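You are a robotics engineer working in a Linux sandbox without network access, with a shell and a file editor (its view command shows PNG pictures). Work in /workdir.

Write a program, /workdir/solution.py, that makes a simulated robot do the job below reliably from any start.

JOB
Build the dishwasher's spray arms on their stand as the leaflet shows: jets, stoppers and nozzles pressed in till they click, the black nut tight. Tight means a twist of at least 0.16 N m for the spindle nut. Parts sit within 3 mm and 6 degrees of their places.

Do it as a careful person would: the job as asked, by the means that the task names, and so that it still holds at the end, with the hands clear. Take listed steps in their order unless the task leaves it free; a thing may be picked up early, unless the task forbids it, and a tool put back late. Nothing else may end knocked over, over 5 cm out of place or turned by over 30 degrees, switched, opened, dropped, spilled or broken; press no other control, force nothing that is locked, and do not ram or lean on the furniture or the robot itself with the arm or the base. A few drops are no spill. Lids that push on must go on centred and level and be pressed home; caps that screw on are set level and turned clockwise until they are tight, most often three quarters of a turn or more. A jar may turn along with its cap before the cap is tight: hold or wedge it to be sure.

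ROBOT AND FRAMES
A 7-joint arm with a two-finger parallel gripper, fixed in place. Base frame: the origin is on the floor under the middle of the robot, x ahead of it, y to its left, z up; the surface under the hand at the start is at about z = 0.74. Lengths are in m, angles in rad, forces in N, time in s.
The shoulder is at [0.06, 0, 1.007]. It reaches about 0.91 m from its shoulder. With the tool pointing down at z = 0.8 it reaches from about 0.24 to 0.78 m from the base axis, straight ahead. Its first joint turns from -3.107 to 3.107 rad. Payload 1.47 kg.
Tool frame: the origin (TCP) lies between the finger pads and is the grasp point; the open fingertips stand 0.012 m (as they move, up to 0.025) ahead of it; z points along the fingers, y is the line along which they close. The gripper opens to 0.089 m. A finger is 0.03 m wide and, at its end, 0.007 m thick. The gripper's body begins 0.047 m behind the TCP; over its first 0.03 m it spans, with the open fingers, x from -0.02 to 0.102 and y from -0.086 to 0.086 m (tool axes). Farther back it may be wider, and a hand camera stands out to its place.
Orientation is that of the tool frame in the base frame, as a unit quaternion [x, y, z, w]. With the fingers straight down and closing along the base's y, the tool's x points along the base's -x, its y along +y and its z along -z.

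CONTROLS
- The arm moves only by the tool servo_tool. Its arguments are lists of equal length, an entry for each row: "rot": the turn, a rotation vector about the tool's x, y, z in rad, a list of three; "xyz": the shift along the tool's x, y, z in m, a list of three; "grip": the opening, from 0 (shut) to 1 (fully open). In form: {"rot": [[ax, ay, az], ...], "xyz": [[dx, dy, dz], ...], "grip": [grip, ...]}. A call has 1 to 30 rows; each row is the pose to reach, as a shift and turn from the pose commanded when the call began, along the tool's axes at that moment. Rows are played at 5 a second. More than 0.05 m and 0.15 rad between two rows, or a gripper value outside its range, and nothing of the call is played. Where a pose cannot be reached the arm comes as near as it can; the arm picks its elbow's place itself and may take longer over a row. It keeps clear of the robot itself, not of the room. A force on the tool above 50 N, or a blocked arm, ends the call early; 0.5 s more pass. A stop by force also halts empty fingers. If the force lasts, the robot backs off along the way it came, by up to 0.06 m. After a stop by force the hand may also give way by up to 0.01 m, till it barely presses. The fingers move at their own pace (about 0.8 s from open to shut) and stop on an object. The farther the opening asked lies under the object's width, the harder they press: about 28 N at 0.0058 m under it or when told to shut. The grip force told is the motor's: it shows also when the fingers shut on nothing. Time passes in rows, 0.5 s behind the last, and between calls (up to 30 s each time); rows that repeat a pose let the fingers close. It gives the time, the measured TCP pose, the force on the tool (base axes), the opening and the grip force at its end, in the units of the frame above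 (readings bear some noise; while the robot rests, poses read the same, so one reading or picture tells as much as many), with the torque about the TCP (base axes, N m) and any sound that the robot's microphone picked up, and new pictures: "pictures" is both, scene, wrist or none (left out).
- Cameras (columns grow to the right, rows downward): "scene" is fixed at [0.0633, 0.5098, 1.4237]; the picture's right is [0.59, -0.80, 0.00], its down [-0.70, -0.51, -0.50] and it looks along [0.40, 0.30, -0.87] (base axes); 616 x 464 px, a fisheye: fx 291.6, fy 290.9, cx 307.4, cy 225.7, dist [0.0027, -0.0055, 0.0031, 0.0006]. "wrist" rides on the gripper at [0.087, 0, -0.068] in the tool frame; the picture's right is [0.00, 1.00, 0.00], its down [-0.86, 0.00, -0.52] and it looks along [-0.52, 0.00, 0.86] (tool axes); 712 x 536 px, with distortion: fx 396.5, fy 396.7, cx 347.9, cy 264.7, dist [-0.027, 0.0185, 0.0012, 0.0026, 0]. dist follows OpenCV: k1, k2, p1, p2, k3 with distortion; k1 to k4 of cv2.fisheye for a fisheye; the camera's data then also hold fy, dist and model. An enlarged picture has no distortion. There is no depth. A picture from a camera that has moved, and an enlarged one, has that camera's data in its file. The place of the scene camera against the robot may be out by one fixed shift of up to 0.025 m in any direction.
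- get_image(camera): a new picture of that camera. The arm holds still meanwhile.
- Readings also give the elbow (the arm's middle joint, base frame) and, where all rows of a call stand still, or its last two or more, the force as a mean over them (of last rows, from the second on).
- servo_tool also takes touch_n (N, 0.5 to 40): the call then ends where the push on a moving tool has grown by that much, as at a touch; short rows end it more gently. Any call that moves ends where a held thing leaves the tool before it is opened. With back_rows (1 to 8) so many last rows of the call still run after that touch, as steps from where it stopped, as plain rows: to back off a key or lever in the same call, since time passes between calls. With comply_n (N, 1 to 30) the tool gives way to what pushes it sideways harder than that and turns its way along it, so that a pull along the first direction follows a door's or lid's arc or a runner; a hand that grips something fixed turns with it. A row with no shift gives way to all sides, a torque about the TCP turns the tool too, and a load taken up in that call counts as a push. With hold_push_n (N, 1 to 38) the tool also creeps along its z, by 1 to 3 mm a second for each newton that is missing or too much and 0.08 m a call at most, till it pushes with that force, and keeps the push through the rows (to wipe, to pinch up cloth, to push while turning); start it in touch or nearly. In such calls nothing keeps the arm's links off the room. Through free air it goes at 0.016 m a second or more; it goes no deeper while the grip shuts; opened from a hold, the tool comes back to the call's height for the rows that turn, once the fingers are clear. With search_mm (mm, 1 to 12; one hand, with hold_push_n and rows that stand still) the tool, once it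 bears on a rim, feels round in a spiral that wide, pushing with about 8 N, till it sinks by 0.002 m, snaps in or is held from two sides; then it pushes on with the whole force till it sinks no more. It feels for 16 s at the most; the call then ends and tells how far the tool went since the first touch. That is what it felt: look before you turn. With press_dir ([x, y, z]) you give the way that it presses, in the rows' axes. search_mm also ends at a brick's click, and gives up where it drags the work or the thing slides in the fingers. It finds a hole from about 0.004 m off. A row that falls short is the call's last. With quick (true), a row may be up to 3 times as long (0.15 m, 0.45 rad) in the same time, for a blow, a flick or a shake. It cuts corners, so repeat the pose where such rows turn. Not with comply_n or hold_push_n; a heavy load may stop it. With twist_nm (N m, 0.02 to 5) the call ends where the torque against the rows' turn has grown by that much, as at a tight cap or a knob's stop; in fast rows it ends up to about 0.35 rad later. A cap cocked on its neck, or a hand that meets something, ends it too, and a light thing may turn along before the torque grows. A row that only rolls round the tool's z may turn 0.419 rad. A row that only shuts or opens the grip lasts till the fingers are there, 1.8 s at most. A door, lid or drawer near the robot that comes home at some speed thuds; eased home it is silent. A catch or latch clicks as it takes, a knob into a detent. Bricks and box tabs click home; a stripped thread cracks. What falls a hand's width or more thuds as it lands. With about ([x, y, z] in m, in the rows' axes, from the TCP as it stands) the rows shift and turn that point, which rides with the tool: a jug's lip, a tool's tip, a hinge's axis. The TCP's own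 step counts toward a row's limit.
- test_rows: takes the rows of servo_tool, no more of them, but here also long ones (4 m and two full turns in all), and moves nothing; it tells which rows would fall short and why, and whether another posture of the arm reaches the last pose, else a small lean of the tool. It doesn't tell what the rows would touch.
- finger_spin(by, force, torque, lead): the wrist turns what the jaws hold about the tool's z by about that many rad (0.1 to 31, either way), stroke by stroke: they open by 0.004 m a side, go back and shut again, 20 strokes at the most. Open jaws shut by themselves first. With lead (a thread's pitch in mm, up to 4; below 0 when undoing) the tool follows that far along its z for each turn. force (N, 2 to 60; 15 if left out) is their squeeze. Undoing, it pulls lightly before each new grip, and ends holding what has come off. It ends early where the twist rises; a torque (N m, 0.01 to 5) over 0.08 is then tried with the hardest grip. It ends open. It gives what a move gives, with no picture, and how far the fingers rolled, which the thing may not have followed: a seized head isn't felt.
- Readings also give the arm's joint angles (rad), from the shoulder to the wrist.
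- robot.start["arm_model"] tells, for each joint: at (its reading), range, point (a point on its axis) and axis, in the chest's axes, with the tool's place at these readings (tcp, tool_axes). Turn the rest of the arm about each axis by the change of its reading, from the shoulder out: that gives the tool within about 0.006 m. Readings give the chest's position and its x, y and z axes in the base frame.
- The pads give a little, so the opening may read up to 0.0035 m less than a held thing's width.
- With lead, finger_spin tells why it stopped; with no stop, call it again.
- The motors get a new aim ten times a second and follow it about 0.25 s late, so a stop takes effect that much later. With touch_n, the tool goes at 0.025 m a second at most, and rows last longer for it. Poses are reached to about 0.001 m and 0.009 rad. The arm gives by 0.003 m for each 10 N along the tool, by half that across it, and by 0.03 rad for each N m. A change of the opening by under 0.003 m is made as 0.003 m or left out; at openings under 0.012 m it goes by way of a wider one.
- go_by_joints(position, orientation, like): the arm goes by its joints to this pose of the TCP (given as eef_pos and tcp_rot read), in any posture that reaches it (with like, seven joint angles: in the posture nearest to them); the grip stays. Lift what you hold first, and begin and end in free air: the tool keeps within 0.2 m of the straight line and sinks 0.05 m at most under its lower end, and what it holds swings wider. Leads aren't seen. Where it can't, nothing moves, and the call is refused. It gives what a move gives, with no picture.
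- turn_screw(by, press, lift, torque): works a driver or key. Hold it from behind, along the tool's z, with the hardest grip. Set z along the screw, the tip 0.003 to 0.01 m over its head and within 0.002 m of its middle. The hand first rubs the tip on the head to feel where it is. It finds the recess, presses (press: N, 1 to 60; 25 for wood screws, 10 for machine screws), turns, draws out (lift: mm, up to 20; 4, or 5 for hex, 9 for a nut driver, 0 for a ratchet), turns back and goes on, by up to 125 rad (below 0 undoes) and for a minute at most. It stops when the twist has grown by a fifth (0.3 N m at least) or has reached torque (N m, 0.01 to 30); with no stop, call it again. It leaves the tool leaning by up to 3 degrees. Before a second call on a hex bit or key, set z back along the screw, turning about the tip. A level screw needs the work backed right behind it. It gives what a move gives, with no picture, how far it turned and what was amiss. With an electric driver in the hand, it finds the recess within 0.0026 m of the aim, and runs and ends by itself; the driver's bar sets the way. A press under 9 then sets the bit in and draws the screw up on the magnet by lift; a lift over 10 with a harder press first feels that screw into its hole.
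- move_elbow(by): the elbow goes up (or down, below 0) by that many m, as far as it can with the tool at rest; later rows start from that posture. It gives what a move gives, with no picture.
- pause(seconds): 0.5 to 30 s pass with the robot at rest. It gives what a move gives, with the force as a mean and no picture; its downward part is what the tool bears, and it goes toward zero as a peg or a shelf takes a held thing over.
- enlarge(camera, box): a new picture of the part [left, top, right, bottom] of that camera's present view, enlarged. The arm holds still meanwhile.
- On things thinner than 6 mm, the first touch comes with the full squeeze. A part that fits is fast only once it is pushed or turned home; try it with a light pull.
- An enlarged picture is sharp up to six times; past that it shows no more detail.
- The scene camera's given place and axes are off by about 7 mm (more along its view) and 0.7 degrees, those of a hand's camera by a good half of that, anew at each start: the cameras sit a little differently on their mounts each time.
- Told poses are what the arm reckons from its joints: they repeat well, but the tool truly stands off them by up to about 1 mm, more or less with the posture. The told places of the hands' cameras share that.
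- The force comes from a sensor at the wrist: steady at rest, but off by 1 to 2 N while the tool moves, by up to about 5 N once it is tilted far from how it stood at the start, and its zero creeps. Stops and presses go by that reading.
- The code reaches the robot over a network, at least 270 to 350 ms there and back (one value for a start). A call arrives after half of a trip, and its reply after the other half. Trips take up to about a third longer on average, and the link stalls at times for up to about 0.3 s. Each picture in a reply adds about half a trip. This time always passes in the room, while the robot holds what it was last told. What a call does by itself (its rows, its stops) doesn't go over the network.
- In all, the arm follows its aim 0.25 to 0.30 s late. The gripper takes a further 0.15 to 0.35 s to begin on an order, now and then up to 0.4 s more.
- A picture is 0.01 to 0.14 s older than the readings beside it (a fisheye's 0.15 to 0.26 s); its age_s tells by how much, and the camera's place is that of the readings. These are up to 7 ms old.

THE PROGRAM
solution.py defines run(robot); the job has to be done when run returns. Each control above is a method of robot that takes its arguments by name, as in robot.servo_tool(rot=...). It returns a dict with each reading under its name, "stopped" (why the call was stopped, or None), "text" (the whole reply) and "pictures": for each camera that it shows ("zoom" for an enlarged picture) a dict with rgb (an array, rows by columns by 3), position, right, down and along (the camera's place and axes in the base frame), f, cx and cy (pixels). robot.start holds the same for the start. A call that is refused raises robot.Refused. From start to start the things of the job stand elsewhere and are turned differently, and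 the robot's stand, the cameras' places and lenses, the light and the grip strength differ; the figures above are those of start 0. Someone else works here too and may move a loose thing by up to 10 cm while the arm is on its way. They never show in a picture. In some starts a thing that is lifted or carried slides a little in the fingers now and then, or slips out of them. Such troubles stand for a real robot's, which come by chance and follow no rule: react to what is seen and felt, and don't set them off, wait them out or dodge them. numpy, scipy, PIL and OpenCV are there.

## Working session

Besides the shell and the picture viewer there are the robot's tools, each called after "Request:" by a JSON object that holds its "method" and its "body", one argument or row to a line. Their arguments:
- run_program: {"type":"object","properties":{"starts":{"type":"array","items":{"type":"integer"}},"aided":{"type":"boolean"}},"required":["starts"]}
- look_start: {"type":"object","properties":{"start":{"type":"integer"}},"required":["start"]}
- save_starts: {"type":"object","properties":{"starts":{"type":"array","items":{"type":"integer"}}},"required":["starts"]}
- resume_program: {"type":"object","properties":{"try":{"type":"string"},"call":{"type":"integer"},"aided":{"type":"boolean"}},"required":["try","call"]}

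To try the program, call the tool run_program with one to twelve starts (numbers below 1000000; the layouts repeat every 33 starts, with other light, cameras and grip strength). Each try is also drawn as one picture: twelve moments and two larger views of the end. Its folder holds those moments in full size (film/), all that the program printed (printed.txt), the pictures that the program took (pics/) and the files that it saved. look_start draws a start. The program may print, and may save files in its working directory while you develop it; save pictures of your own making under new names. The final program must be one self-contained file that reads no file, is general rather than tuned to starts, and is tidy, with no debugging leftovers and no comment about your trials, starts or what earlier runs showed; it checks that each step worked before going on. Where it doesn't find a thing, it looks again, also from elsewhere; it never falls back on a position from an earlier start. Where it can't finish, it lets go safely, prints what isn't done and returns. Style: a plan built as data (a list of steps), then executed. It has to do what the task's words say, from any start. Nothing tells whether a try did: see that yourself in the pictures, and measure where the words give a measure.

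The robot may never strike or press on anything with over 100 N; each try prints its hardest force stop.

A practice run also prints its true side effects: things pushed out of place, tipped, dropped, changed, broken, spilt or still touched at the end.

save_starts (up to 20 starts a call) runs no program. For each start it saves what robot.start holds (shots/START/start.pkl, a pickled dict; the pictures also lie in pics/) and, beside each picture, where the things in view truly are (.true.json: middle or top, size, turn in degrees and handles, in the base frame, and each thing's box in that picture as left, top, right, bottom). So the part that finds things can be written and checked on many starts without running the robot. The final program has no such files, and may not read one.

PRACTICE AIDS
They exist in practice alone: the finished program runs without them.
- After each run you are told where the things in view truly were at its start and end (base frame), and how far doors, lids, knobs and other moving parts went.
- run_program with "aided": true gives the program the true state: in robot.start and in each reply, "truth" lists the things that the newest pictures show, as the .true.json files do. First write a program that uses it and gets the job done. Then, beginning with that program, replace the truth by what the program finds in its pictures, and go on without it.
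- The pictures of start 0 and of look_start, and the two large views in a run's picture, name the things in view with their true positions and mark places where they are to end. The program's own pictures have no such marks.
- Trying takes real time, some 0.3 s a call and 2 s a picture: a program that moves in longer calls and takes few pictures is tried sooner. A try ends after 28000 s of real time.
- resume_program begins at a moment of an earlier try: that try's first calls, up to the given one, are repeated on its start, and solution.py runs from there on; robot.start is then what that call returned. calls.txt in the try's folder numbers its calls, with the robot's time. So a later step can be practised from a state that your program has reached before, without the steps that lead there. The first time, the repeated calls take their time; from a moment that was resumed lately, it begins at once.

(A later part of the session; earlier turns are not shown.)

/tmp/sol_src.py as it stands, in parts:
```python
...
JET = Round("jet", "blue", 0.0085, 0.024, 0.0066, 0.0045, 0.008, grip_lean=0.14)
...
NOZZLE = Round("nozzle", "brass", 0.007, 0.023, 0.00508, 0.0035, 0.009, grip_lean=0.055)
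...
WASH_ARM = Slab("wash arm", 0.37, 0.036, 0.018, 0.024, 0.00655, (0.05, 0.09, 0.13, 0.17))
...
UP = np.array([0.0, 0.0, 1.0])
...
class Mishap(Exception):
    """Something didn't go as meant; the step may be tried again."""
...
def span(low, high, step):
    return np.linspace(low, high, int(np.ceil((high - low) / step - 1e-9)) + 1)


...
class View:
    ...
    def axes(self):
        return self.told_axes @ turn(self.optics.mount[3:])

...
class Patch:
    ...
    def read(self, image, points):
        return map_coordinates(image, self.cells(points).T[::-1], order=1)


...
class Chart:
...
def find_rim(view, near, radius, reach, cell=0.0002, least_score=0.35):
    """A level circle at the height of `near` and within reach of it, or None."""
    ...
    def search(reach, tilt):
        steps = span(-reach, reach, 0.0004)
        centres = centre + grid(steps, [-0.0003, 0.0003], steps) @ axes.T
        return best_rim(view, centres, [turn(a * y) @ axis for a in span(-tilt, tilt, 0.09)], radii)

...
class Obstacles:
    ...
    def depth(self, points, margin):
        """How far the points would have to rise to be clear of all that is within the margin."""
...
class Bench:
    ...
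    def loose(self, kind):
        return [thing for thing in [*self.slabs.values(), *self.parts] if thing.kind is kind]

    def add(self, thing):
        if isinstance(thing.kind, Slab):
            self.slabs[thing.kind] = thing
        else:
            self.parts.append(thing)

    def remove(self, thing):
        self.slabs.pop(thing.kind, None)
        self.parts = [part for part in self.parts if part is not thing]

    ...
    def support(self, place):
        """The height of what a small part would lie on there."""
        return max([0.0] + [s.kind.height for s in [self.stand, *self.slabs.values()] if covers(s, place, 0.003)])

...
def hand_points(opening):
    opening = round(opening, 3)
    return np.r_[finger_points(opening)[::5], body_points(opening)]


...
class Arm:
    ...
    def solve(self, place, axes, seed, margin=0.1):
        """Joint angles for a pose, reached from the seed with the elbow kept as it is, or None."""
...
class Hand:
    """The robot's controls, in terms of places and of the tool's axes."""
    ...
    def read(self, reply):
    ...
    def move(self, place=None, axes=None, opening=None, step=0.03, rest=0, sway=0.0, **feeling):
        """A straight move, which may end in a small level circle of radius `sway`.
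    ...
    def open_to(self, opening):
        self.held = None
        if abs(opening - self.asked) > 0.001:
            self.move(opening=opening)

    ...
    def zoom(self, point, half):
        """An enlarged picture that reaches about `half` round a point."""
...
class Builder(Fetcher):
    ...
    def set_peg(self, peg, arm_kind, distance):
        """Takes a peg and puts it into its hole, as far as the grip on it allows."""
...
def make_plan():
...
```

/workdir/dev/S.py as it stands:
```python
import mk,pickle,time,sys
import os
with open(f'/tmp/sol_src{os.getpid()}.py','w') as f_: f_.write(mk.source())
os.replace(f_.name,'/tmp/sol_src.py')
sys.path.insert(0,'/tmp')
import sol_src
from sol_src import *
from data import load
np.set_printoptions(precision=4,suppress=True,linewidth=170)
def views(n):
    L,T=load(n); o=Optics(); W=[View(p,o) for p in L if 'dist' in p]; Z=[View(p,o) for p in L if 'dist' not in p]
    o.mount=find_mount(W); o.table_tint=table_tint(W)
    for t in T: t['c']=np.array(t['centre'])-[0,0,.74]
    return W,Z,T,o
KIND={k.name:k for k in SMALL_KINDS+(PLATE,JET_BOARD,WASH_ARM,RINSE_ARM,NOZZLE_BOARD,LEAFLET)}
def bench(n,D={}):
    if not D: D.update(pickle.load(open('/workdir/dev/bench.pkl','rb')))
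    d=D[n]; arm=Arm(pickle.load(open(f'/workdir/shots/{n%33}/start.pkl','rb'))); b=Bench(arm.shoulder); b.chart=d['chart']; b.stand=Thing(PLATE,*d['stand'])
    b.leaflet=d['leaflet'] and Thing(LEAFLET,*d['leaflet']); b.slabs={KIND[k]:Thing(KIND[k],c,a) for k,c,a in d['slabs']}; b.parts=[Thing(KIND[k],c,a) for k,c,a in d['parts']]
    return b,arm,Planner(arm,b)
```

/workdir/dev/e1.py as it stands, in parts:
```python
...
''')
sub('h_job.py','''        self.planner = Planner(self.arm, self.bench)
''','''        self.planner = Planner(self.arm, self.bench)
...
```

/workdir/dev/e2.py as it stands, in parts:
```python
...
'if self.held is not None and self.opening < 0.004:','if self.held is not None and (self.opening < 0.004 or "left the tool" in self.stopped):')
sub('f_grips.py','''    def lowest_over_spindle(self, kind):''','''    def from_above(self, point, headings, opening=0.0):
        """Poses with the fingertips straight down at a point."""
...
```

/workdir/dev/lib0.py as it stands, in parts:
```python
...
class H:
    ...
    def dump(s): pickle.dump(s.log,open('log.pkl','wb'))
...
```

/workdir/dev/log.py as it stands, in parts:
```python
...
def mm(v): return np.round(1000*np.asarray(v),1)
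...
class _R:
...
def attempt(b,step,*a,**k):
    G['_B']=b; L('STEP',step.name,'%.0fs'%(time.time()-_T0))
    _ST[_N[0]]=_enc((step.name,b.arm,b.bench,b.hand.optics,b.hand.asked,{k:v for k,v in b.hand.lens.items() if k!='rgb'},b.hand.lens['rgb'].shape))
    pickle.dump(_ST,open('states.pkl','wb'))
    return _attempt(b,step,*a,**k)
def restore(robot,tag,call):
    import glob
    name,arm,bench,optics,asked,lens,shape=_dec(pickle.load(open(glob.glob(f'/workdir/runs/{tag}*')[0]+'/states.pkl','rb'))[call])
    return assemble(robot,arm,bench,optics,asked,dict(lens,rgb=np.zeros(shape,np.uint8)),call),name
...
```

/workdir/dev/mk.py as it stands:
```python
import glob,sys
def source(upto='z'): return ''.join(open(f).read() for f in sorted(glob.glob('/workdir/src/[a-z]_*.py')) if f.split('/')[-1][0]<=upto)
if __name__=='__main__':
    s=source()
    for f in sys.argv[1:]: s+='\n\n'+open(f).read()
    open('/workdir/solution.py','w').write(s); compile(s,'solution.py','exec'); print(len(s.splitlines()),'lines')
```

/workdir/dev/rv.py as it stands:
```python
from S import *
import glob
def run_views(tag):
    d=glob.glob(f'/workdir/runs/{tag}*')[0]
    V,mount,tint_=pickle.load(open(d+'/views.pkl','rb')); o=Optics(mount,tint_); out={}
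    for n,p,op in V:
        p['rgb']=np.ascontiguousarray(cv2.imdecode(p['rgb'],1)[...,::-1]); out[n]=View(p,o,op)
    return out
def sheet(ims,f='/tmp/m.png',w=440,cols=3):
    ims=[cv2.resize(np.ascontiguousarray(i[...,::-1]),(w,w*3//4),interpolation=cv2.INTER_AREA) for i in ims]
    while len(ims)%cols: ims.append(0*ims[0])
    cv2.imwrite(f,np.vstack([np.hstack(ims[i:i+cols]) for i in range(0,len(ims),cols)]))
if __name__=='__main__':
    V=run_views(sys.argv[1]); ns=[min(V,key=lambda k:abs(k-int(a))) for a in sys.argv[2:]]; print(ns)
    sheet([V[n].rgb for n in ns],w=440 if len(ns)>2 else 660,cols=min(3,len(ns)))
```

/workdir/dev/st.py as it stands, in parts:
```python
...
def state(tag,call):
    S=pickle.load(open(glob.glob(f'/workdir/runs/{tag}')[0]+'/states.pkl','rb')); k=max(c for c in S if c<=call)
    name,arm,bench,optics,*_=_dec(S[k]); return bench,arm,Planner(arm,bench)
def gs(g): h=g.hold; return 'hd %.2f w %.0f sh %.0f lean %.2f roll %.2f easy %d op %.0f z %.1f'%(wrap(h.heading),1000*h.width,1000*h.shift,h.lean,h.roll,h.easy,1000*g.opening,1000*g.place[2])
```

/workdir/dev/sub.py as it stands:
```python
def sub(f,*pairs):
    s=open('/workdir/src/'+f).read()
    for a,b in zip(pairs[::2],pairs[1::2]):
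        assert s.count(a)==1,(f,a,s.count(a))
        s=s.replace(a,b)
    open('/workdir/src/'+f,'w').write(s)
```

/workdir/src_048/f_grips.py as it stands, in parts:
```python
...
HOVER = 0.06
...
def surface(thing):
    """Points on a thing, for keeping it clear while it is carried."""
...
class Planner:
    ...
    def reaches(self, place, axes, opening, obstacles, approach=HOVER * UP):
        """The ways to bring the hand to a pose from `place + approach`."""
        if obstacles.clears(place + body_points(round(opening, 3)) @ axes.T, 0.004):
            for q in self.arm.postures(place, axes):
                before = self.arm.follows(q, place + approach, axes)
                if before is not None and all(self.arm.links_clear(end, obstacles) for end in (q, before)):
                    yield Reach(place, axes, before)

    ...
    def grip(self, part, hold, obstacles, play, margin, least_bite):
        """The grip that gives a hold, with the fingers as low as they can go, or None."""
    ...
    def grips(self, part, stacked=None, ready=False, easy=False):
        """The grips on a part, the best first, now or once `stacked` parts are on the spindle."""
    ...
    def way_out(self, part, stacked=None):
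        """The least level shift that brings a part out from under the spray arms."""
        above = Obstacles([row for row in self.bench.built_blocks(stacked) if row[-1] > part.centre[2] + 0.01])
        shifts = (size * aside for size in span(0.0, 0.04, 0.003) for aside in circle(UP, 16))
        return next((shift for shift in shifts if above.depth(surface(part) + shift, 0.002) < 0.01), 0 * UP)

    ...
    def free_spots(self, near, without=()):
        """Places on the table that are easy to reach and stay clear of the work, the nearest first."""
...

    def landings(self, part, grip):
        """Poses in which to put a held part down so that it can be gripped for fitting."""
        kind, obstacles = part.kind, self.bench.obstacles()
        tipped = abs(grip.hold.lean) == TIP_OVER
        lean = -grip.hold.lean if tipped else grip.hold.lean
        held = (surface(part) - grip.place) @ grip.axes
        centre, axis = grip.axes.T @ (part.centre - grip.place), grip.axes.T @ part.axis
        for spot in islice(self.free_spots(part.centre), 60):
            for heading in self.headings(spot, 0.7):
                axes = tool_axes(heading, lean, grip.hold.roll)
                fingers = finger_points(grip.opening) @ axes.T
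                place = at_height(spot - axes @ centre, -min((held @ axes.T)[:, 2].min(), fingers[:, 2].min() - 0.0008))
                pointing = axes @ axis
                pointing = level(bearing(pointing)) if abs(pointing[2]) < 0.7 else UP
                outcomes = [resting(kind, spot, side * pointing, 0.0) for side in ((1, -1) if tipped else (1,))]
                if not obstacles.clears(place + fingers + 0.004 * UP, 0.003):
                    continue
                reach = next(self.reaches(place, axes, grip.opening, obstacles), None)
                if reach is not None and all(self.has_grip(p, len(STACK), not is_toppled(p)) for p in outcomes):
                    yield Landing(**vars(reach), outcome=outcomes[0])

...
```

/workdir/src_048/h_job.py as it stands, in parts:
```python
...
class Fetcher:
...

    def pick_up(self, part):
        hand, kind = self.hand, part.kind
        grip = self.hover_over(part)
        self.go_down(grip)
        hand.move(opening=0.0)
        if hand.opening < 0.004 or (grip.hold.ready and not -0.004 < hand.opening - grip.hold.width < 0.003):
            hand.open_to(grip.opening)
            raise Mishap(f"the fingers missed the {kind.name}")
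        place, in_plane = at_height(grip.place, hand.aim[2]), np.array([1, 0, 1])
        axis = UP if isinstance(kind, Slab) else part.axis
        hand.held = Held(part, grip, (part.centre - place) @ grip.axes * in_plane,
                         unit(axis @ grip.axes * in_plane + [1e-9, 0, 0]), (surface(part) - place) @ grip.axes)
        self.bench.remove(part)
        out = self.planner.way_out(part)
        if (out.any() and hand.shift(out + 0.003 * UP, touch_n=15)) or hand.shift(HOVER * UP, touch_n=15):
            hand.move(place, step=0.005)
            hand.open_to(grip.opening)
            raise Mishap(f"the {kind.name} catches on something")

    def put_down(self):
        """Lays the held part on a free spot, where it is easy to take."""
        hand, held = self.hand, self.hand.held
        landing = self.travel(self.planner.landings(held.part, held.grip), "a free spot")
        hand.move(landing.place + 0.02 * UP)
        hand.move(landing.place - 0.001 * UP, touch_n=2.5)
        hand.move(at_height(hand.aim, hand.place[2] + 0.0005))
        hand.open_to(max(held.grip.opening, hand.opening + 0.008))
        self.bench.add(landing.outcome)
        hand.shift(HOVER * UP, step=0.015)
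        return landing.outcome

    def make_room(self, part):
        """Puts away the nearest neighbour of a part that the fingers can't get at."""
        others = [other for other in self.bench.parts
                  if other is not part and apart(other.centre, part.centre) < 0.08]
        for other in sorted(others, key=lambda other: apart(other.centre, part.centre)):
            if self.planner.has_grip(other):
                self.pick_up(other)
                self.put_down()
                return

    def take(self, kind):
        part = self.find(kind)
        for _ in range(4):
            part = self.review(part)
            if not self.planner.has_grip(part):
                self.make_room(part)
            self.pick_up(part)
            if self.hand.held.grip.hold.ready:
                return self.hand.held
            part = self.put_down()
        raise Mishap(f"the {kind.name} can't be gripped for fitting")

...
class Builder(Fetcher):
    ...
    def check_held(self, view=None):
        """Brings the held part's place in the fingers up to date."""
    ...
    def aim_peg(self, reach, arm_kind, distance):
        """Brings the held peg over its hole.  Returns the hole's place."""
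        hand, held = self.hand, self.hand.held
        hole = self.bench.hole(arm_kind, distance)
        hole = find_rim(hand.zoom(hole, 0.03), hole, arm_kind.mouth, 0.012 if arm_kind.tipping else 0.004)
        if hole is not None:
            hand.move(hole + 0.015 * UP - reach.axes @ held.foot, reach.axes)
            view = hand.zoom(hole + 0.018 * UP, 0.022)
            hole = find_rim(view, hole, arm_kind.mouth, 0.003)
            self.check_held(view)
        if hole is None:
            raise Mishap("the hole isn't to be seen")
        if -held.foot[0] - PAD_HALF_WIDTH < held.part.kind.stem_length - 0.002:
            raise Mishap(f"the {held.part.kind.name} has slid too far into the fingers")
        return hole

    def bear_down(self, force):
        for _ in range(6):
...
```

View /tmp/m.png

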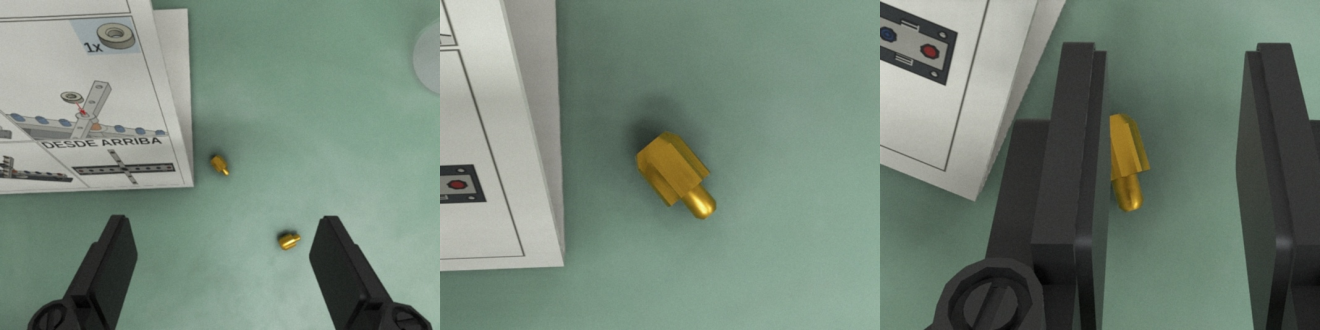

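```bash
cd /workdir/dev; python3 - <<'E'
import glob,re,collections
C=collections.Counter()
for f in sorted(glob.glob('../runs/04[148]_*/log.txt')+glob.glob('../runs/03[78]_*/log.txt')):
    L=open(f).read().split('\n')
    for i,l in enumerate(L):
        if ' grip ' in l and ' w ' in l:
            ready='ready True' in l; easy=' easy ' in l
            o=None; res='ok'
            for m in L[i+1:]:
                if ' grip ' in m or 'STEP' in m or ' put ' in m: break
                if 'MISHAP' in m: res=m.split('MISHAP')[1].split('[')[0].strip(); break
            C[ready,easy,res]+=1
            if not easy:
                os_=[re.search(r' o ([\d.]+)',m).group(1) for m in L[i+1:i+5] if ' mv ' in m]
                print(f[8:20],l[:140],os_,res)
for k,v in sorted(C.items()): print(k,v)
E
for t in "105 124" "110 103" "111 126"; do set -- $t; grep -n -B7 -A0 "^$2 MISHAP" ../runs/048_start$1/log.txt | cut -c1-170; done
```

```text
037_start76/ 752  grip nozzle [846.5 232.    6.7] [0.1 1.  0. ] ready False lean 0.95 roll 0.0 shift -0.01 op 0.027  w 21.2 ['26.7', '6.5', '6.5'] ok
037_start82/ 58  grip nozzle [ 539.7 -270.7   14.7] [ 0.79 -0.61  0.  ] ready False lean 0.0 roll 0.0 shift 0.009 op 0.036  w 30.2 ['36.0', '18.5', '18.5'] ok
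037_start87/ 85  grip jet [363.9 179.2   8.2] [-0.37  0.93  0.  ] ready False lean 0.0 roll 0.0 shift 0.012 op 0.041  w 31.2 ['40.3', '21.3', '21.3'] ok
037_start93/ 91  grip nozzle [527.  215.9  14.7] [-0.17  0.99  0.  ] ready False lean 0.0 roll 0.0 shift 0.009 op 0.028  w 17.6 ['27.6', '6.5', '6.5'] ok
038_start67/ 63  grip nozzle [621.9  -4.7  14.7] [0.76 0.65 0.  ] ready False lean 0.0 roll 0.0 shift 0.009 op 0.028  w 17.6 ['28.1', '14.0', '14.0'] ok
038_start82/ 59  grip nozzle [ 540.  -271.4   14.7] [ 0.78 -0.62  0.  ] ready False lean 0.0 roll 0.0 shift 0.009 op 0.027  w 21.2 ['27.3', '14.7'] ok
044_start100 60  grip nozzle [620.6  -4.3  14.7] [0.76 0.65 0.  ] ready False lean 0.0 roll 0.0 shift 0.009 op 0.028  w 17.6 ['28.0', '14.0', '14.0'] ok
044_start101 770  grip nozzle [198.1 262.2   6.7] [ 0.45 -0.9   0.  ] ready False lean 0.95 roll 0.0 shift -0.01 op 0.024  w 14.0 ['23.7', '14.1', '14.1', '14.1'] ok
044_start104 84  grip nozzle [418.6 206.1   6.7] [ 1.  -0.1  0. ] ready False lean 0.3 roll 0.0 shift -0.012 op 0.028  w 17.6 ['28.1', '6.5', '6.5', '6.5'] ok
044_start89/ 452  grip stopper [253.1 400.   16.2] [-0.91 -0.41  0.  ] ready False lean 0.3 roll 0.0 shift 0.012 op 0.027  w 17.0 ['27.2', '16.8', '16.8', '16.8'] ok
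048_start109 873  grip nozzle [846.5 233.1   6.7] [0.09 1.   0.  ] ready False lean 0.95 roll -0.16 shift -0.01 op 0.022  w 17.6 ['22.4', '11.2'] the part slipped out of the fingers
048_start113 38  grip jet [427.7 308.9  16.2] [ 0.55 -0.84  0.  ] ready False lean -0.3 roll 0.0 shift -0.012 op 0.038  w 27.6 ['37.6', '25.2', '25.2', '25.2'] ok
048_start115 57  grip nozzle [ 539.7 -270.2   14.7] [ 0.79 -0.61  0.  ] ready False lean 0.0 roll 0.0 shift 0.012 op 0.031  w 21.2 ['31.2', '14.4', '14.4'] ok
(False, False, 'ok') 12
(False, False, 'the part slipped out of the fingers') 1
(False, True, 'ok') 267
(False, True, 'stopped in row 3: the force on the tool passed its limit at 50 N (the readings are from after the stop); the commanded pose is now the measured one') 1
(False, True, "the arm was blocked (arm near the robot's body); the commanded pose is now the measured one") 1
(False, True, 'the fingers missed the bearing ring') 1
(False, True, 'the fingers missed the jet') 1
(False, True, 'the fingers missed the nozzle') 1
(False, True, 'the jet catches on something') 1
(False, True, 'the part slipped out of the fingers') 5
(True, True, 'ok') 915
(True, True, 'stopped in row 5: the force on the tool passed its limit at 50 N (the readings are from after the stop); the commanded pose is now the measured one') 1
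(True, True, 'the fingers met something') 1
(True, True, 'the fingers missed the bearing ring') 3
(True, True, 'the fingers missed the jet') 6
(True, True, 'the fingers missed the nozzle') 1
(True, True, 'the fingers missed the rinse arm') 1
(True, True, "the hole isn't to be seen") 1
(True, True, "the jet doesn't sit right in the fingers") 2
(True, True, 'the jet has slid too far into the fingers') 1
(True, True, 'the part slipped out of the fingers') 23
(True, True, "the spindle nut doesn't go down the spindle") 3
(True, True, 'there is no way to the hole') 3
(True, True, 'there is no way to the stopper') 1
51-109     mv [404.  144.4  27.3] d [ 0.3  0.5 -0.6] F [0.2 0.4 0.2] T [ 0.01 -0.03  0.01] o 26.9 
52-110     mv [403.8 144.2  27.4] d [ 0.1  0.3 -0.5] F [0.1 0.4 0.1] T [ 0.02 -0.05  0.01] o 16.8 
53-111     mv [403.4 143.7  87.9] d [-0.3 -0.2  0. ] F [ 0.1  0.4 -0.1] T [ 0.03 -0.05  0.  ] o 16.8 
54-116   fixposture [-0.5  -0.01  0.52  0.01 -0.05 -0.08  0.02] [ 0.2  0.1 -0.7]
55-122   rim 6.6 [382.9 310.1  57. ] [-1.1  0.3  0. ]
56-124   rim 6.6 [381.8 310.4  57. ] [0.3 0.5 0. ]
57-124   held 6.6 [-1.9  0.  20.2] None
58:124 MISHAP the jet doesn't sit right in the fingers [380.7 291.  100.7]
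42-87     mv [293.9 426.8  88.3] d [ 0.3 -0.3  0.4] F [-0.2  0.2 -0.1] T [-0.02  0.03  0.02] o 16.8 
43-89   fixposture [-0.3  -0.    0.36  0.01 -0.15 -0.08  0.08] [-0.1  0.3 -0.2]
44-93   fixposture [-0.38 -0.03  0.42  0.   -0.09 -0.12  0.02] [-0.1 -0.1 -0.4]
45-98   fixposture [-0.36 -0.04  0.35 -0.01 -0.02 -0.03 -0.09] [ 0.1 -0.2  0.6]
46-101   rim 6.6 [451.6 382.6  57. ] [0.8 0.6 0. ]
47-103   rim 6.6 [452.5 383.2  57. ] [-0.3 -0.1  0. ]
48-103   held 6.6 [-1.9  0.  20.2] None
49:103 MISHAP the jet doesn't sit right in the fingers [445.3 365.  101.2]
49-114     mv [468.3 118.1  27.8] d [-0.2  0.4 -0.1] F [-0.3 -0.1 -0.1] T [0.01 0.03 0.01] o 27.2 
50-115     mv [468.3 118.   27.9] d [-0.2  0.3  0. ] F [-0.2 -0.2  0.1] T [0.02 0.05 0.01] o 16.8 
51-116     mv [468.5 117.3  88.2] d [ 0.  -0.4  0.3] F [-0.2 -0.1 -0.1] T [0.01 0.04 0.  ] o 16.8 
52-122   fixposture [-0.35  0.03  0.37 -0.   -0.07 -0.13  0.01] [-0.2  0.3 -0.5]
53-124   rim 6.6 [452.6 240.6  57. ] [0.7 0.9 0. ]
54-126   rim 6.6 [453.2 241.4  57. ] None
55-126   held 6.6 [-1.9  0.  20.2] [ 0.5  0.1 -0.8] [0.001 0.003 0.004]
56:126 MISHAP the hole isn't to be seen [452.1 221.6 100.8]
```

```bash
cd /workdir/dev; export OMP_NUM_THREADS=1; python3 - <<'E'
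from rv import *
ims=[]
for t,ns in (('048_start105',(122,124)),('048_start110',(101,103)),('048_start111',(124,126))):
    V=run_views(t); ims+=[V[n].rgb for n in ns]
sheet([ims[i] for i in (0,2,4,1,3,5)])
E
```

```text
(no output)
```

View /tmp/m.png

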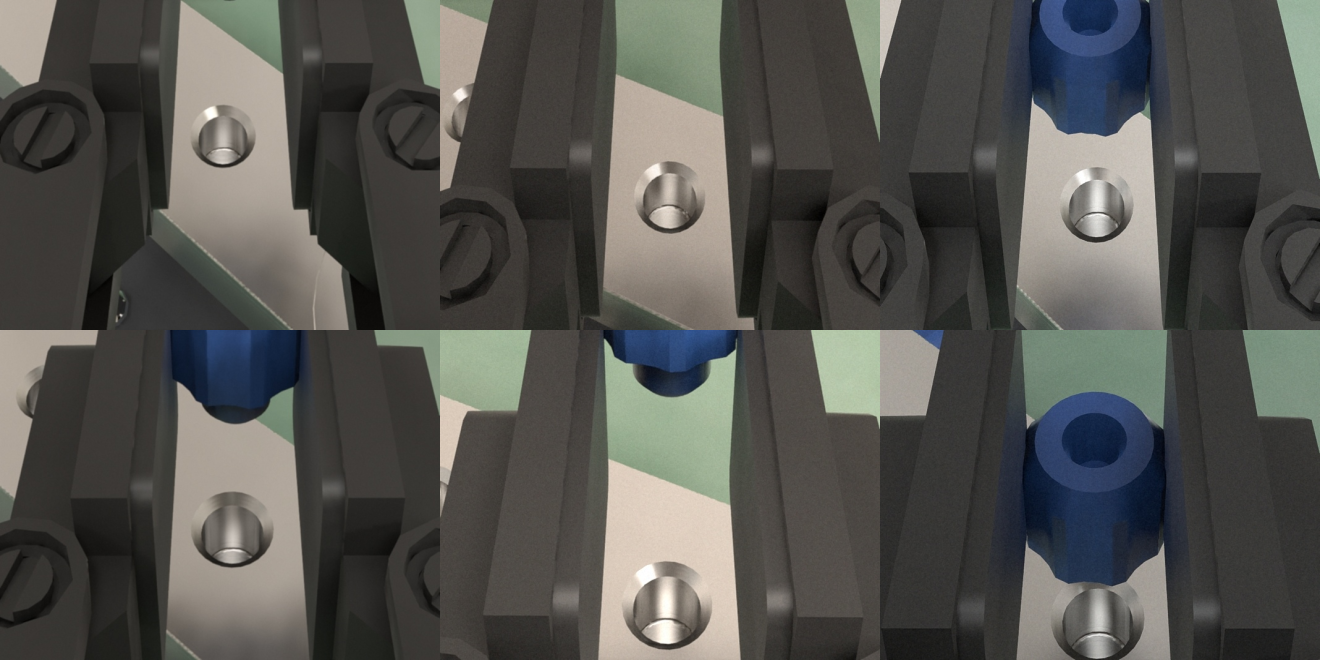

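```bash
cd /workdir/dev; export OMP_NUM_THREADS=1; awk '$1>=100 && $1<=150' ../runs/048_start105/log.txt | cut -c1-170; sed -n 108,124p ../runs/048_start105/calls.txt | cut -c1-200; echo;  awk '$1>=78 && $1<=128' ../runs/048_start110/log.txt | cut -c1-170; ls ../runs/048_start105 ../runs/048_start105/pics | head -20
```

```text
103   refit jet [396.2 159.2   8.2] [ 0.1 -0.2  0. ] 0.0 [0.95]
107   refit jet [396.3 159.    8.2] [0.4 0.1 0. ] -0.02 [0.94]
108  grip jet [396.8 159.2   8.2] [ 0.41 -0.91  0.  ] ready True lean -0.14 roll 0.0 shift -0.015 op 0.027 easy w 17.0
109     mv [404.  144.4  27.3] d [ 0.3  0.5 -0.6] F [0.2 0.4 0.2] T [ 0.01 -0.03  0.01] o 26.9 
110     mv [403.8 144.2  27.4] d [ 0.1  0.3 -0.5] F [0.1 0.4 0.1] T [ 0.02 -0.05  0.01] o 16.8 
111     mv [403.4 143.7  87.9] d [-0.3 -0.2  0. ] F [ 0.1  0.4 -0.1] T [ 0.03 -0.05  0.  ] o 16.8 
116   fixposture [-0.5  -0.01  0.52  0.01 -0.05 -0.08  0.02] [ 0.2  0.1 -0.7]
122   rim 6.6 [382.9 310.1  57. ] [-1.1  0.3  0. ]
124   rim 6.6 [381.8 310.4  57. ] [0.3 0.5 0. ]
124   held 6.6 [-1.9  0.  20.2] None
124 MISHAP the jet doesn't sit right in the fingers [380.7 291.  100.7]
130   fixposture [ 0.39  0.08 -0.51 -0.02  0.22  0.12 -0.12] [-0.2  0.3 -0.5]
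137     mv [416.2 155.8  29.2] d [0.  0.  0.3] F [-0.3 -0.3  0.9] T [ 0.11 -0.01 -0.02] o 16.5 touch
140  put jet [400.1 160.2   8.2]
108 198.7 s servo_tool
109 202.0 s servo_tool
110 203.5 s servo_tool
111 206.7 s servo_tool
112 212.4 s servo_tool
113 214.3 s servo_tool
114 216.0 s servo_tool
115 217.7 s servo_tool
116 219.3 s servo_tool
117 220.9 s go_by_joints
118 222.6 s servo_tool
119 224.6 s servo_tool
120 226.4 s servo_tool
121 227.7 s servo_tool
122 228.0 s enlarge
123 229.3 s servo_tool
124 229.7 s enlarge

80   refit jet [281.9 438.    8.2] [ 0.  -0.3  0. ] 0.02 [0.97]
83   refit jet [281.9 437.7   8.2] [-0.6  0.7  0. ] 0.01 [0.95]
84  grip jet [281.3 438.4   8.2] [ 0.74 -0.68  0.  ] ready True lean -0.14 roll 0.0 shift -0.015 op 0.027 easy w 17.0
85     mv [293.9 426.8  27.9] d [ 0.3 -0.3  0. ] F [-0.4  0.1 -0.3] T [-0.01 -0.01  0.02] o 26.9 
86     mv [293.6 426.8  27.7] d [-0.  -0.3 -0.2] F [-0.2  0.  -0.1] T [0.   0.02 0.02] o 16.8 
87     mv [293.9 426.8  88.3] d [ 0.3 -0.3  0.4] F [-0.2  0.2 -0.1] T [-0.02  0.03  0.02] o 16.8 
89   fixposture [-0.3  -0.    0.36  0.01 -0.15 -0.08  0.08] [-0.1  0.3 -0.2]
93   fixposture [-0.38 -0.03  0.42  0.   -0.09 -0.12  0.02] [-0.1 -0.1 -0.4]
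98   fixposture [-0.36 -0.04  0.35 -0.01 -0.02 -0.03 -0.09] [ 0.1 -0.2  0.6]
101   rim 6.6 [451.6 382.6  57. ] [0.8 0.6 0. ]
103   rim 6.6 [452.5 383.2  57. ] [-0.3 -0.1  0. ]
103   held 6.6 [-1.9  0.  20.2] None
103 MISHAP the jet doesn't sit right in the fingers [445.3 365.  101.2]
108   fixposture [ 0.27  0.13 -0.56 -0.03  0.44  0.16 -0.16] [0.1 0.3 0.6]
112     mv [470.1 532.9  37.8] d [0. 0. 0.] F [-0.3  0.1  0.1] T [ 0.01 -0.07  0.01] o 16.1 touch
115  put jet [459.9 520.1   8.2]
127  survey ['jet board', 'rinse arm', 'nozzle board'] True 0 {'jet': 6, 'stopper': 2, 'nozzle': 4, 'spacer': 1, 'bearing ring': 1, 'spindle nut': 1}
../runs/048_start105:
calls.txt
film
film.png
log.txt
pics
printed.txt
solution.py
states.pkl
views.pkl

../runs/048_start105/pics:
000_scene.json
000_scene.png
000_wrist.json
000_wrist.png
003_wrist.json
003_wrist.png
006_wrist.json
006_wrist.png
```

```bash
cd /workdir/dev; grep "STEP" ../runs/048_start110/log.txt | head -7; cat > x9.py <<'E'
def run(robot):
    robot=_R(robot)
    b,name=restore(robot,'048_start110',_CALL)
    h=b.hand; tn=Hand.take_note
    def t(s,reply,*a):
        r=tn(s,reply,*a)
        if s.held is not None:
            L('  at',mm(s.place),s.axes[:,2].round(2),'F',s.force,'o',mm(s.opening)); v=s.zoom(s.place+s.axes@[0,0,0.02],0.04); cv2.imwrite('z%03d.png'%_N[0],v.rgb[...,::-1])
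        return r
    Hand.take_note=t
    try: b.set_peg(JET,WASH_ARM,-0.05)
    except Mishap: pass
E
c=$(grep "STEP press" ../runs/048_start110/log.txt | head -1 | cut -d' ' -f1); echo "_CALL=$c" >> x9.py; python3 mk.py log.py x9.py; echo $c
```

```text
0 STEP find the stand and the parts 0s
26 STEP clear the stand 45s
29 STEP put the bearing ring on the spindle 49s
49 STEP clear the stand 76s
52 STEP put the wash arm on the spindle 79s
75 STEP press a jet into the wash arm at -0.050 m 115s
169 STEP press a jet into the wash arm at +0.050 m 241s
2351 lines
75
```

Request:
{"method": "resume_program", "body": {
  "try": "048_start110",
  "call": 75
}}

```text
start 110: the program ran to its end; ended at 160 s after 14 calls; force stops 0; side effects: none; picture: runs/049_start110/film.png
truly, at the start (base frame, m): bearing ring middle [0.599, 0.021, 0.744], turned -152.0 degrees; wash arm middle [0.565, 0.475, 0.749], turned 117.0 degrees; spacer middle [0.8, 0.244, 0.753], turned 34.0 degrees; rinse arm middle [0.398, 0.281, 0.748], turned -50.0 degrees; bearing ring middle [0.818, 0.173, 0.744], turned -50.0 degrees; wash jet middle [0.265, 0.399, 0.749], turned 34.0 degrees; wash jet middle [0.147, 0.503, 0.748], turned -62.0 degrees; wash jet middle [0.283, 0.437, 0.748], turned 137.0 degrees; wash jet middle [0.145, 0.558, 0.748], turned 156.0 degrees; wash jet middle [0.195, 0.624, 0.748], turned 35.0 degrees; wash jet middle [0.412, 0.666, 0.748], turned 129.0 degrees; flush stopper middle [0.225, 0.44, 0.748], turned -170.0 degrees; flush stopper middle [0.489, 0.268, 0.748], turned -47.0 degrees; rinse nozzle middle [0.468, 0.126, 0.747], turned -94.0 degrees; rinse nozzle middle [0.721, 0.276, 0.747], turned 72.0 degrees; rinse nozzle middle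 [0.862, 0.213, 0.747], turned 94.0 degrees
truly, at the end (base frame, m): wash arm middle [0.488, 0.346, 0.788], turned -45.0 degrees; rinse arm middle [0.398, 0.281, 0.748], turned -50.0 degrees; wash jet middle [0.265, 0.399, 0.749], turned 34.0 degrees; wash jet middle [0.147, 0.503, 0.748], turned -62.0 degrees; wash jet middle [0.354, 0.412, 0.752], turned -60.0 degrees; wash jet middle [0.145, 0.558, 0.748], turned 156.0 degrees; wash jet middle [0.195, 0.624, 0.748], turned 35.0 degrees; wash jet middle [0.412, 0.666, 0.748], turned 129.0 degrees; flush stopper middle [0.225, 0.44, 0.748], turned -170.0 degrees; flush stopper middle [0.489, 0.268, 0.748], turned -47.0 degrees; rinse nozzle middle [0.468, 0.126, 0.747], turned -94.0 degrees; spindle nut middle [0.565, 0.139, 0.75], turned -170.0 degrees; jet board middle [0.283, 0.566, 0.747], turned -45.0 degrees; leaflet middle [0.681, 0.651, 0.873], turned -42.0 degrees
```

```bash
cd /workdir/dev; cut -c1-170 ../runs/049_start110/log.txt; ls ../runs/049_start110/
```

```text
80   refit jet [282.1 438.3   8.2] [ 0.  -0.2  0. ] 0.02 [0.97]
83   refit jet [282.1 438.1   8.2] [-0.5  0.2  0. ] 0.01 [0.95]
84  grip jet [281.7 438.4   8.2] [ 0.73 -0.69  0.  ] ready True lean -0.14 roll 0.0 shift -0.015 op 0.027 easy w 17.0
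85     mv [293.  426.9  27.7] d [-0.8  0.  -0.2] F [ 0.   0.1 -0.2] T [0.   0.01 0.01] o 26.9 
86     mv [294.1 427.1  27.8] d [ 0.3  0.2 -0.1] F [ 0.1  0.  -0.3] T [0.02 0.02 0.02] o 16.8 
87   at [293.3 427.1  88. ] [-0.11  0.1  -0.99] F [ 0.2  0.1 -0.3] o 16.8
88     mv [293.3 427.1  88. ] d [-0.5  0.2  0.1] F [ 0.1  0.2 -0.3] T [-0.01  0.03  0.02] o 16.8 
89    servo_tool None stopped in row 4: the held thing left the tool; the commanded pose is 
89 MISHAP the part slipped out of the fingers [335.1 427.9 103.8]
calls.txt
film
film.png
log.txt
pics
printed.txt
solution.py
z088.png
```

```bash
cd /workdir/dev; export OMP_NUM_THREADS=1; python3 - <<'E'
from sub import sub
sub('h_job.py','''        if hole is not None:
            hand.move(hole + 0.015 * UP - reach.axes @ held.foot, reach.axes)
            view = hand.zoom(hole + 0.018 * UP, 0.022)
            hole = find_rim(view, hole, arm_kind.mouth, 0.003)
            self.check_held(view)
        if hole is None:
            raise Mishap("the hole isn't to be seen")
''','''        if hole is None:
            raise Mishap("the hole isn't to be seen")
        hand.move(hole + 0.015 * UP - reach.axes @ held.foot, reach.axes)
        view = hand.zoom(hole + 0.018 * UP, 0.022)
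        closer = find_rim(view, hole, arm_kind.mouth, 0.003)
        self.check_held(view)
''','''            raise Mishap(f"the {held.part.kind.name} has slid too far into the fingers")
        return hole
''','''            raise Mishap(f"the {held.part.kind.name} has slid too far into the fingers")
        return hole if closer is None else closer
''','''    def pick_up(self, part):
        hand, kind = self.hand, part.kind
''','''    def grasp(self, part):
        """Shuts the fingers on a part.  Returns the grip."""
        hand, kind = self.hand, part.kind
''','''        self.bench.remove(part)
        out = self.planner.way_out(part)
        if (out.any() and hand.shift(out + 0.003 * UP, touch_n=15)) or hand.shift(HOVER * UP, touch_n=15):
            hand.move(place, step=0.005)
            hand.open_to(grip.opening)
            raise Mishap(f"the {kind.name} catches on something")

''','''        self.bench.remove(part)
        return grip

    def lift(self):
        hand, held, place = self.hand, self.hand.held, self.hand.aim
        out = self.planner.way_out(held.part)
        if (out.any() and hand.shift(out + 0.003 * UP, touch_n=15)) or hand.shift(HOVER * UP, touch_n=15):
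            hand.move(place, step=0.005)
            hand.open_to(held.grip.opening)
            raise Mishap(f"the {held.part.kind.name} catches on something")

    def release(self, outcome):
        """Opens the fingers and takes them away from a part that is to lie as `outcome`."""
        hand = self.hand
        hand.open_to(max(hand.held.grip.opening, hand.opening + 0.008))
        self.bench.add(outcome)
        hand.shift(HOVER * UP, step=0.015)
        return outcome

''','''        hand.open_to(max(held.grip.opening, hand.opening + 0.008))
        self.bench.add(landing.outcome)
        hand.shift(HOVER * UP, step=0.015)
        return landing.outcome
''','''        return self.release(landing.outcome)

    def put_away(self):
        """Brings the part just grasped to a free spot; in an awkward grip, along the table if it can be."""
        hand, held = self.hand, self.hand.held
        shift = None if held.grip.hold.easy else next(self.planner.slides(held.part, held.grip), None)
        if shift is None:
            self.lift()
            return self.put_down()
        hand.shift(0.001 * UP)
        hand.shift(shift, touch_n=10)
        return self.release(replace(held.part, centre=hand.place + hand.axes @ held.centre))
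''','''                self.pick_up(other)
                self.put_down()
''','''                self.grasp(other)
                self.put_away()
''','''            self.pick_up(part)
            if self.hand.held.grip.hold.ready:
                return self.hand.held
            part = self.put_down()
''','''            if self.grasp(part).hold.ready:
                self.lift()
                return self.hand.held
            part = self.put_away()
''','''                self.pick_up(part)
                self.put_down()
''','''                self.grasp(part)
                self.put_away()
''')
sub('f_grips.py','''    def landings(self, part, grip):
''','''    def slides(self, part, grip):
        """Straight shifts that take a gripped part along the table to a free spot."""
        obstacles = self.bench.obstacles()
        points = np.r_[grip.place + hand_points(grip.opening) @ grip.axes.T, surface(part)] + 0.002 * UP
        for spot in islice(self.free_spots(part.centre), 60 * (self.bench.support(part.centre) == 0)):
            shift = (spot - part.centre) * [1, 1, 0]
            way = span(0.0, 1.0, 0.005 / max(np.linalg.norm(shift), 0.005))[1:, None] * shift
            if all(obstacles.depth(points + step, 0.002) < 0 for step in way) and any(
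                    np.abs(reach.posture - grip.posture).max() < 1.2
                    for reach in self.reaches(grip.place + shift, grip.axes, grip.opening, obstacles)):
                yield shift

    def landings(self, part, grip):
''')
E
python3 mk.py log.py; python3 - <<'E'
from st import *
import time
b,arm,pl=state('048_start109',859)
p=max(b.loose(NOZZLE),key=lambda p:p.centre[1])
for g in list(islice(pl.grips(p),4)):
    b.remove(p); t=time.time(); print(gs(g),[s.round(3) for s in islice(pl.slides(p,g),3)],time.time()-t)
    s=next(pl.slides(p,g),None)
    if s is not None:
        q=g.posture
        for k in np.linspace(0,1,6): q=arm.solve(g.place+k*s,g.axes,q); print(q.round(2))
E
grep "STEP" ../runs/048_start109/log.txt | tail -5
```

```text
2368 lines
hd 0.90 w 21 sh -10 lean 0.80 roll 0.16 easy 0 op 25 z 31.0 [array([-0.146, -0.136, -0.   ]), array([-0.146, -0.156, -0.   ]), array([-0.166, -0.156, -0.   ])] 0.05504012107849121
[ 0.16  1.31  0.    0.75  0.96  0.76 -1.29]
[ 0.13  1.12  0.01  1.08  1.09  0.7  -1.49]
[ 0.1   0.99  0.01  1.3   1.18  0.69 -1.63]
[ 0.06  0.89  0.01  1.47  1.24  0.69 -1.75]
[ 0.01  0.8   0.01  1.61  1.29  0.7  -1.85]
[-0.04  0.73  0.01  1.74  1.32  0.71 -1.93]
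hd 0.90 w 21 sh -10 lean 0.95 roll 0.16 easy 0 op 25 z 29.7 [array([-0.146, -0.136, -0.   ]), array([-0.146, -0.156, -0.   ]), array([-0.166, -0.136, -0.   ])] 0.05148029327392578
[ 0.15  1.25  0.    0.9   1.28  0.7  -1.59]
[ 0.12  1.1   0.    1.16  1.39  0.7  -1.76]
[ 0.08  0.99  0.01  1.36  1.46  0.72 -1.89]
[ 0.03  0.89  0.01  1.52  1.5   0.74 -1.99]
[-0.02  0.81  0.01  1.65  1.53  0.77 -2.08]
[-0.07  0.74  0.01  1.78  1.54  0.8  -2.15]
764 STEP press a nozzle into the rinse arm at -0.062 m 1330s
802 STEP press a nozzle into the rinse arm at +0.062 m 1393s
859 STEP press a nozzle into the rinse arm at -0.122 m 1487s
978 STEP press a nozzle into the rinse arm at +0.122 m 1655s
1070 STEP let go 1765s
```

```bash
cd /workdir/dev; cat > xr.py <<'E'
def run(robot):
    robot=_R(robot)
    try:
        b,name=restore(robot,_TAG,_CALL)
        plan=make_plan(); k=[s.name for s in plan].index(name)
        if name=='put the bearing ring on the spindle' and b.bench.stacked>1: k=max(i for i,s in enumerate(plan) if s.name==name)
        if name=='clear the stand': k=[i for i,s in enumerate(plan) if s.name==name][{0:0,1:1,3:2}[b.bench.stacked]]
        for step in plan[k:k+_COUNT]:
            if not attempt(b,step): print('FAILED',step.name); break
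    except Exception: traceback.print_exc(); traceback.print_exc(file=_F)
    o=_B.hand.optics; pickle.dump((_V,o.mount,o.table_tint),open('views.pkl','wb'))
E
cat > res.sh <<'E'
# res.sh tag call count
echo "_TAG='$1'; _CALL=$2; _COUNT=$3" > xr_args.py; python3 mk.py log.py xr_args.py xr.py
E
sh res.sh 048_start109 859 3
```

```text
2384 lines
```

Request:
{"method": "resume_program", "body": {
  "try": "048_start109",
  "call": 859
}}

```text
start 109: the program ran to its end; ended at 2075 s after 229 calls; force stops 0; side effects: none; picture: runs/050_start109/film.png
truly, at the start (base frame, m): bearing ring middle [0.703, -0.153, 0.744], turned -133.0 degrees; wash arm middle [0.554, 0.313, 0.749], turned -46.0 degrees; spacer middle [0.766, 0.007, 0.753], turned -151.0 degrees; rinse arm middle [0.415, 0.126, 0.748], turned -50.0 degrees; bearing ring middle [0.835, 0.008, 0.744], turned -45.0 degrees; wash jet middle [0.302, 0.446, 0.758], turned 62.0 degrees; wash jet middle [0.5, 0.194, 0.756], turned 172.0 degrees; wash jet middle [0.44, 0.519, 0.748], turned -109.0 degrees; wash jet middle [0.418, 0.567, 0.748], turned -121.0 degrees; wash jet middle [0.258, 0.589, 0.748], turned 66.0 degrees; wash jet middle [0.412, 0.305, 0.756], turned -57.0 degrees; flush stopper middle [0.138, 0.352, 0.748], turned -23.0 degrees; flush stopper middle [0.386, 0.204, 0.749], turned 23.0 degrees; rinse nozzle middle [0.769, 0.095, 0.747], turned 58.0 degrees; rinse nozzle middle [0.842, 0.124, 0.747], turned 160.0 degrees; rinse nozzle middle [0.846, 0.233, 0.747], turned 85.0 degrees
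truly, at the end (base frame, m): bearing ring middle [0.453, 0.241, 0.844], turned -90.0 degrees; wash arm middle [0.453, 0.241, 0.788], turned 135.0 degrees; spacer middle [0.453, 0.24, 0.81], turned -117.0 degrees; rinse arm middle [0.453, 0.241, 0.831], turned -134.0 degrees; wash jet middle [0.361, 0.332, 0.801], turned 156.0 degrees; wash jet middle [0.417, 0.276, 0.801], turned 118.0 degrees; wash jet middle [0.545, 0.149, 0.801], turned -106.0 degrees; wash jet middle [0.488, 0.205, 0.801], turned -105.0 degrees; wash jet middle [0.389, 0.304, 0.801], turned 76.0 degrees; wash jet middle [0.517, 0.177, 0.801], turned -56.0 degrees; flush stopper middle [0.332, 0.361, 0.801], turned 179.0 degrees; flush stopper middle [0.573, 0.121, 0.801], turned 86.0 degrees; rinse nozzle middle [0.496, 0.285, 0.844], turned 151.0 degrees; rinse nozzle middle [0.882, 0.258, 0.747], turned -90.0 degrees; rinse nozzle middle [0.41, 0.196, 0.841], turned 134.0 degrees; spindle nut middle [0.453, 0.241, 0.859], turned -159.0 degrees
press a nozzle into the rinse arm at -0.122 m: the part slipped out of the fingers
press a nozzle into the rinse arm at -0.122 m: the part slipped out of the fingers
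press a nozzle into the rinse arm at +0.122 m: the fingers find no room at the nozzle
press a nozzle into the rinse arm at +0.122 m: the fingers find no room at the nozzle
press a nozzle into the rinse arm at +0.122 m: the fingers find no room at the nozzle
press a nozzle into the rinse arm at +0.122 m: the fingers find no room at the nozzle
press a nozzle into the rinse arm at +0.122 m: the fingers find no room at the nozzle
FAILED press a nozzle into the rinse arm at +0.122 m
```

```bash
cd /workdir/dev; sed -n 1,16p ../runs/050_start109/log.txt | cut -c1-170; grep -A8 "STEP.*+0.122" ../runs/050_start109/log.txt | cut -c1-170; export OMP_NUM_THREADS=1; python3 rv.py 050_start109 872 985 986
```

```text
859 STEP press a nozzle into the rinse arm at -0.122 m 940s
865   rinse 0.012
868   refit nozzle [846.5 233.7   6.7] [ 0.  -0.1  0. ] -0.01 [0.92]
872   refit nozzle [846.5 233.6   6.7] [0. 0. 0.] 0.0 []
873  grip nozzle [846.5 233.6   6.7] [0.1 1.  0. ] ready False lean 0.95 roll -0.16 shift -0.01 op 0.022  w 17.6
874     mv [838.  218.2  30. ] d [-0.3  0.3  0.6] F [ 0.  -0.1  0.4] T [-0.02  0.08  0.05] o 22.4 
875     mv [837.8 218.2  30.3] d [-0.5  0.3  0.9] F [-1.1 -0.2  2.4] T [0.04 0.06 0.07] o 10.8 
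876    servo_tool None stopped in row 1: the held thing left the tool; the commanded pose is 
876 MISHAP the part slipped out of the fingers [837.7 218.3  30. ]
882   rinse 0.012
892  survey ['jet board', 'nozzle board'] True 0 {'jet': 0, 'stopper': 0, 'nozzle': 2, 'spacer': 0, 'bearing ring': 0, 'spindle nut': 0}
894   rinse 0.012
897   refit nozzle [842.3 125.4   6.7] [-0.2 -0.2  0. ] 0.01 [0.92]
900   refit nozzle [842.1 125.2   6.7] [-0.3 -0.5  0. ] -0.0 [0.94]
901  grip nozzle [841.8 124.7   6.7] [-0.94  0.33  0.  ] ready False lean 0.55 roll 0.0 shift -0.01 op 0.024 easy w 14.0
902     mv [837.8 125.8  29.7] d [ 0.  -0.3  0.5] F [-0.2  0.4  0.8] T [-0.09  0.07 -0.08] o 24.4 
994 STEP press a nozzle into the rinse arm at +0.122 m 1114s
1000   rinse 0.014
1003   refit nozzle [882.5 259.7   6.7] [ 0.1 -0.4  0. ] 0.0 [0.92]
1003 MISHAP the fingers find no room at the nozzle [816.1 225.4 152.3]
1006   rinse 0.014
1016  survey ['jet board', 'nozzle board'] True 0 {'jet': 0, 'stopper': 0, 'nozzle': 1, 'spacer': 0, 'bearing ring': 0, 'spindle nut': 0}
1018   rinse 0.014
1021   refit nozzle [882.9 259.7   6.7] [ 0.2 -0.4  0. ] -0.01 [0.92]
1021 MISHAP the fingers find no room at the nozzle [817.1 225.8 153.1]
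[872, 980, 980]
```

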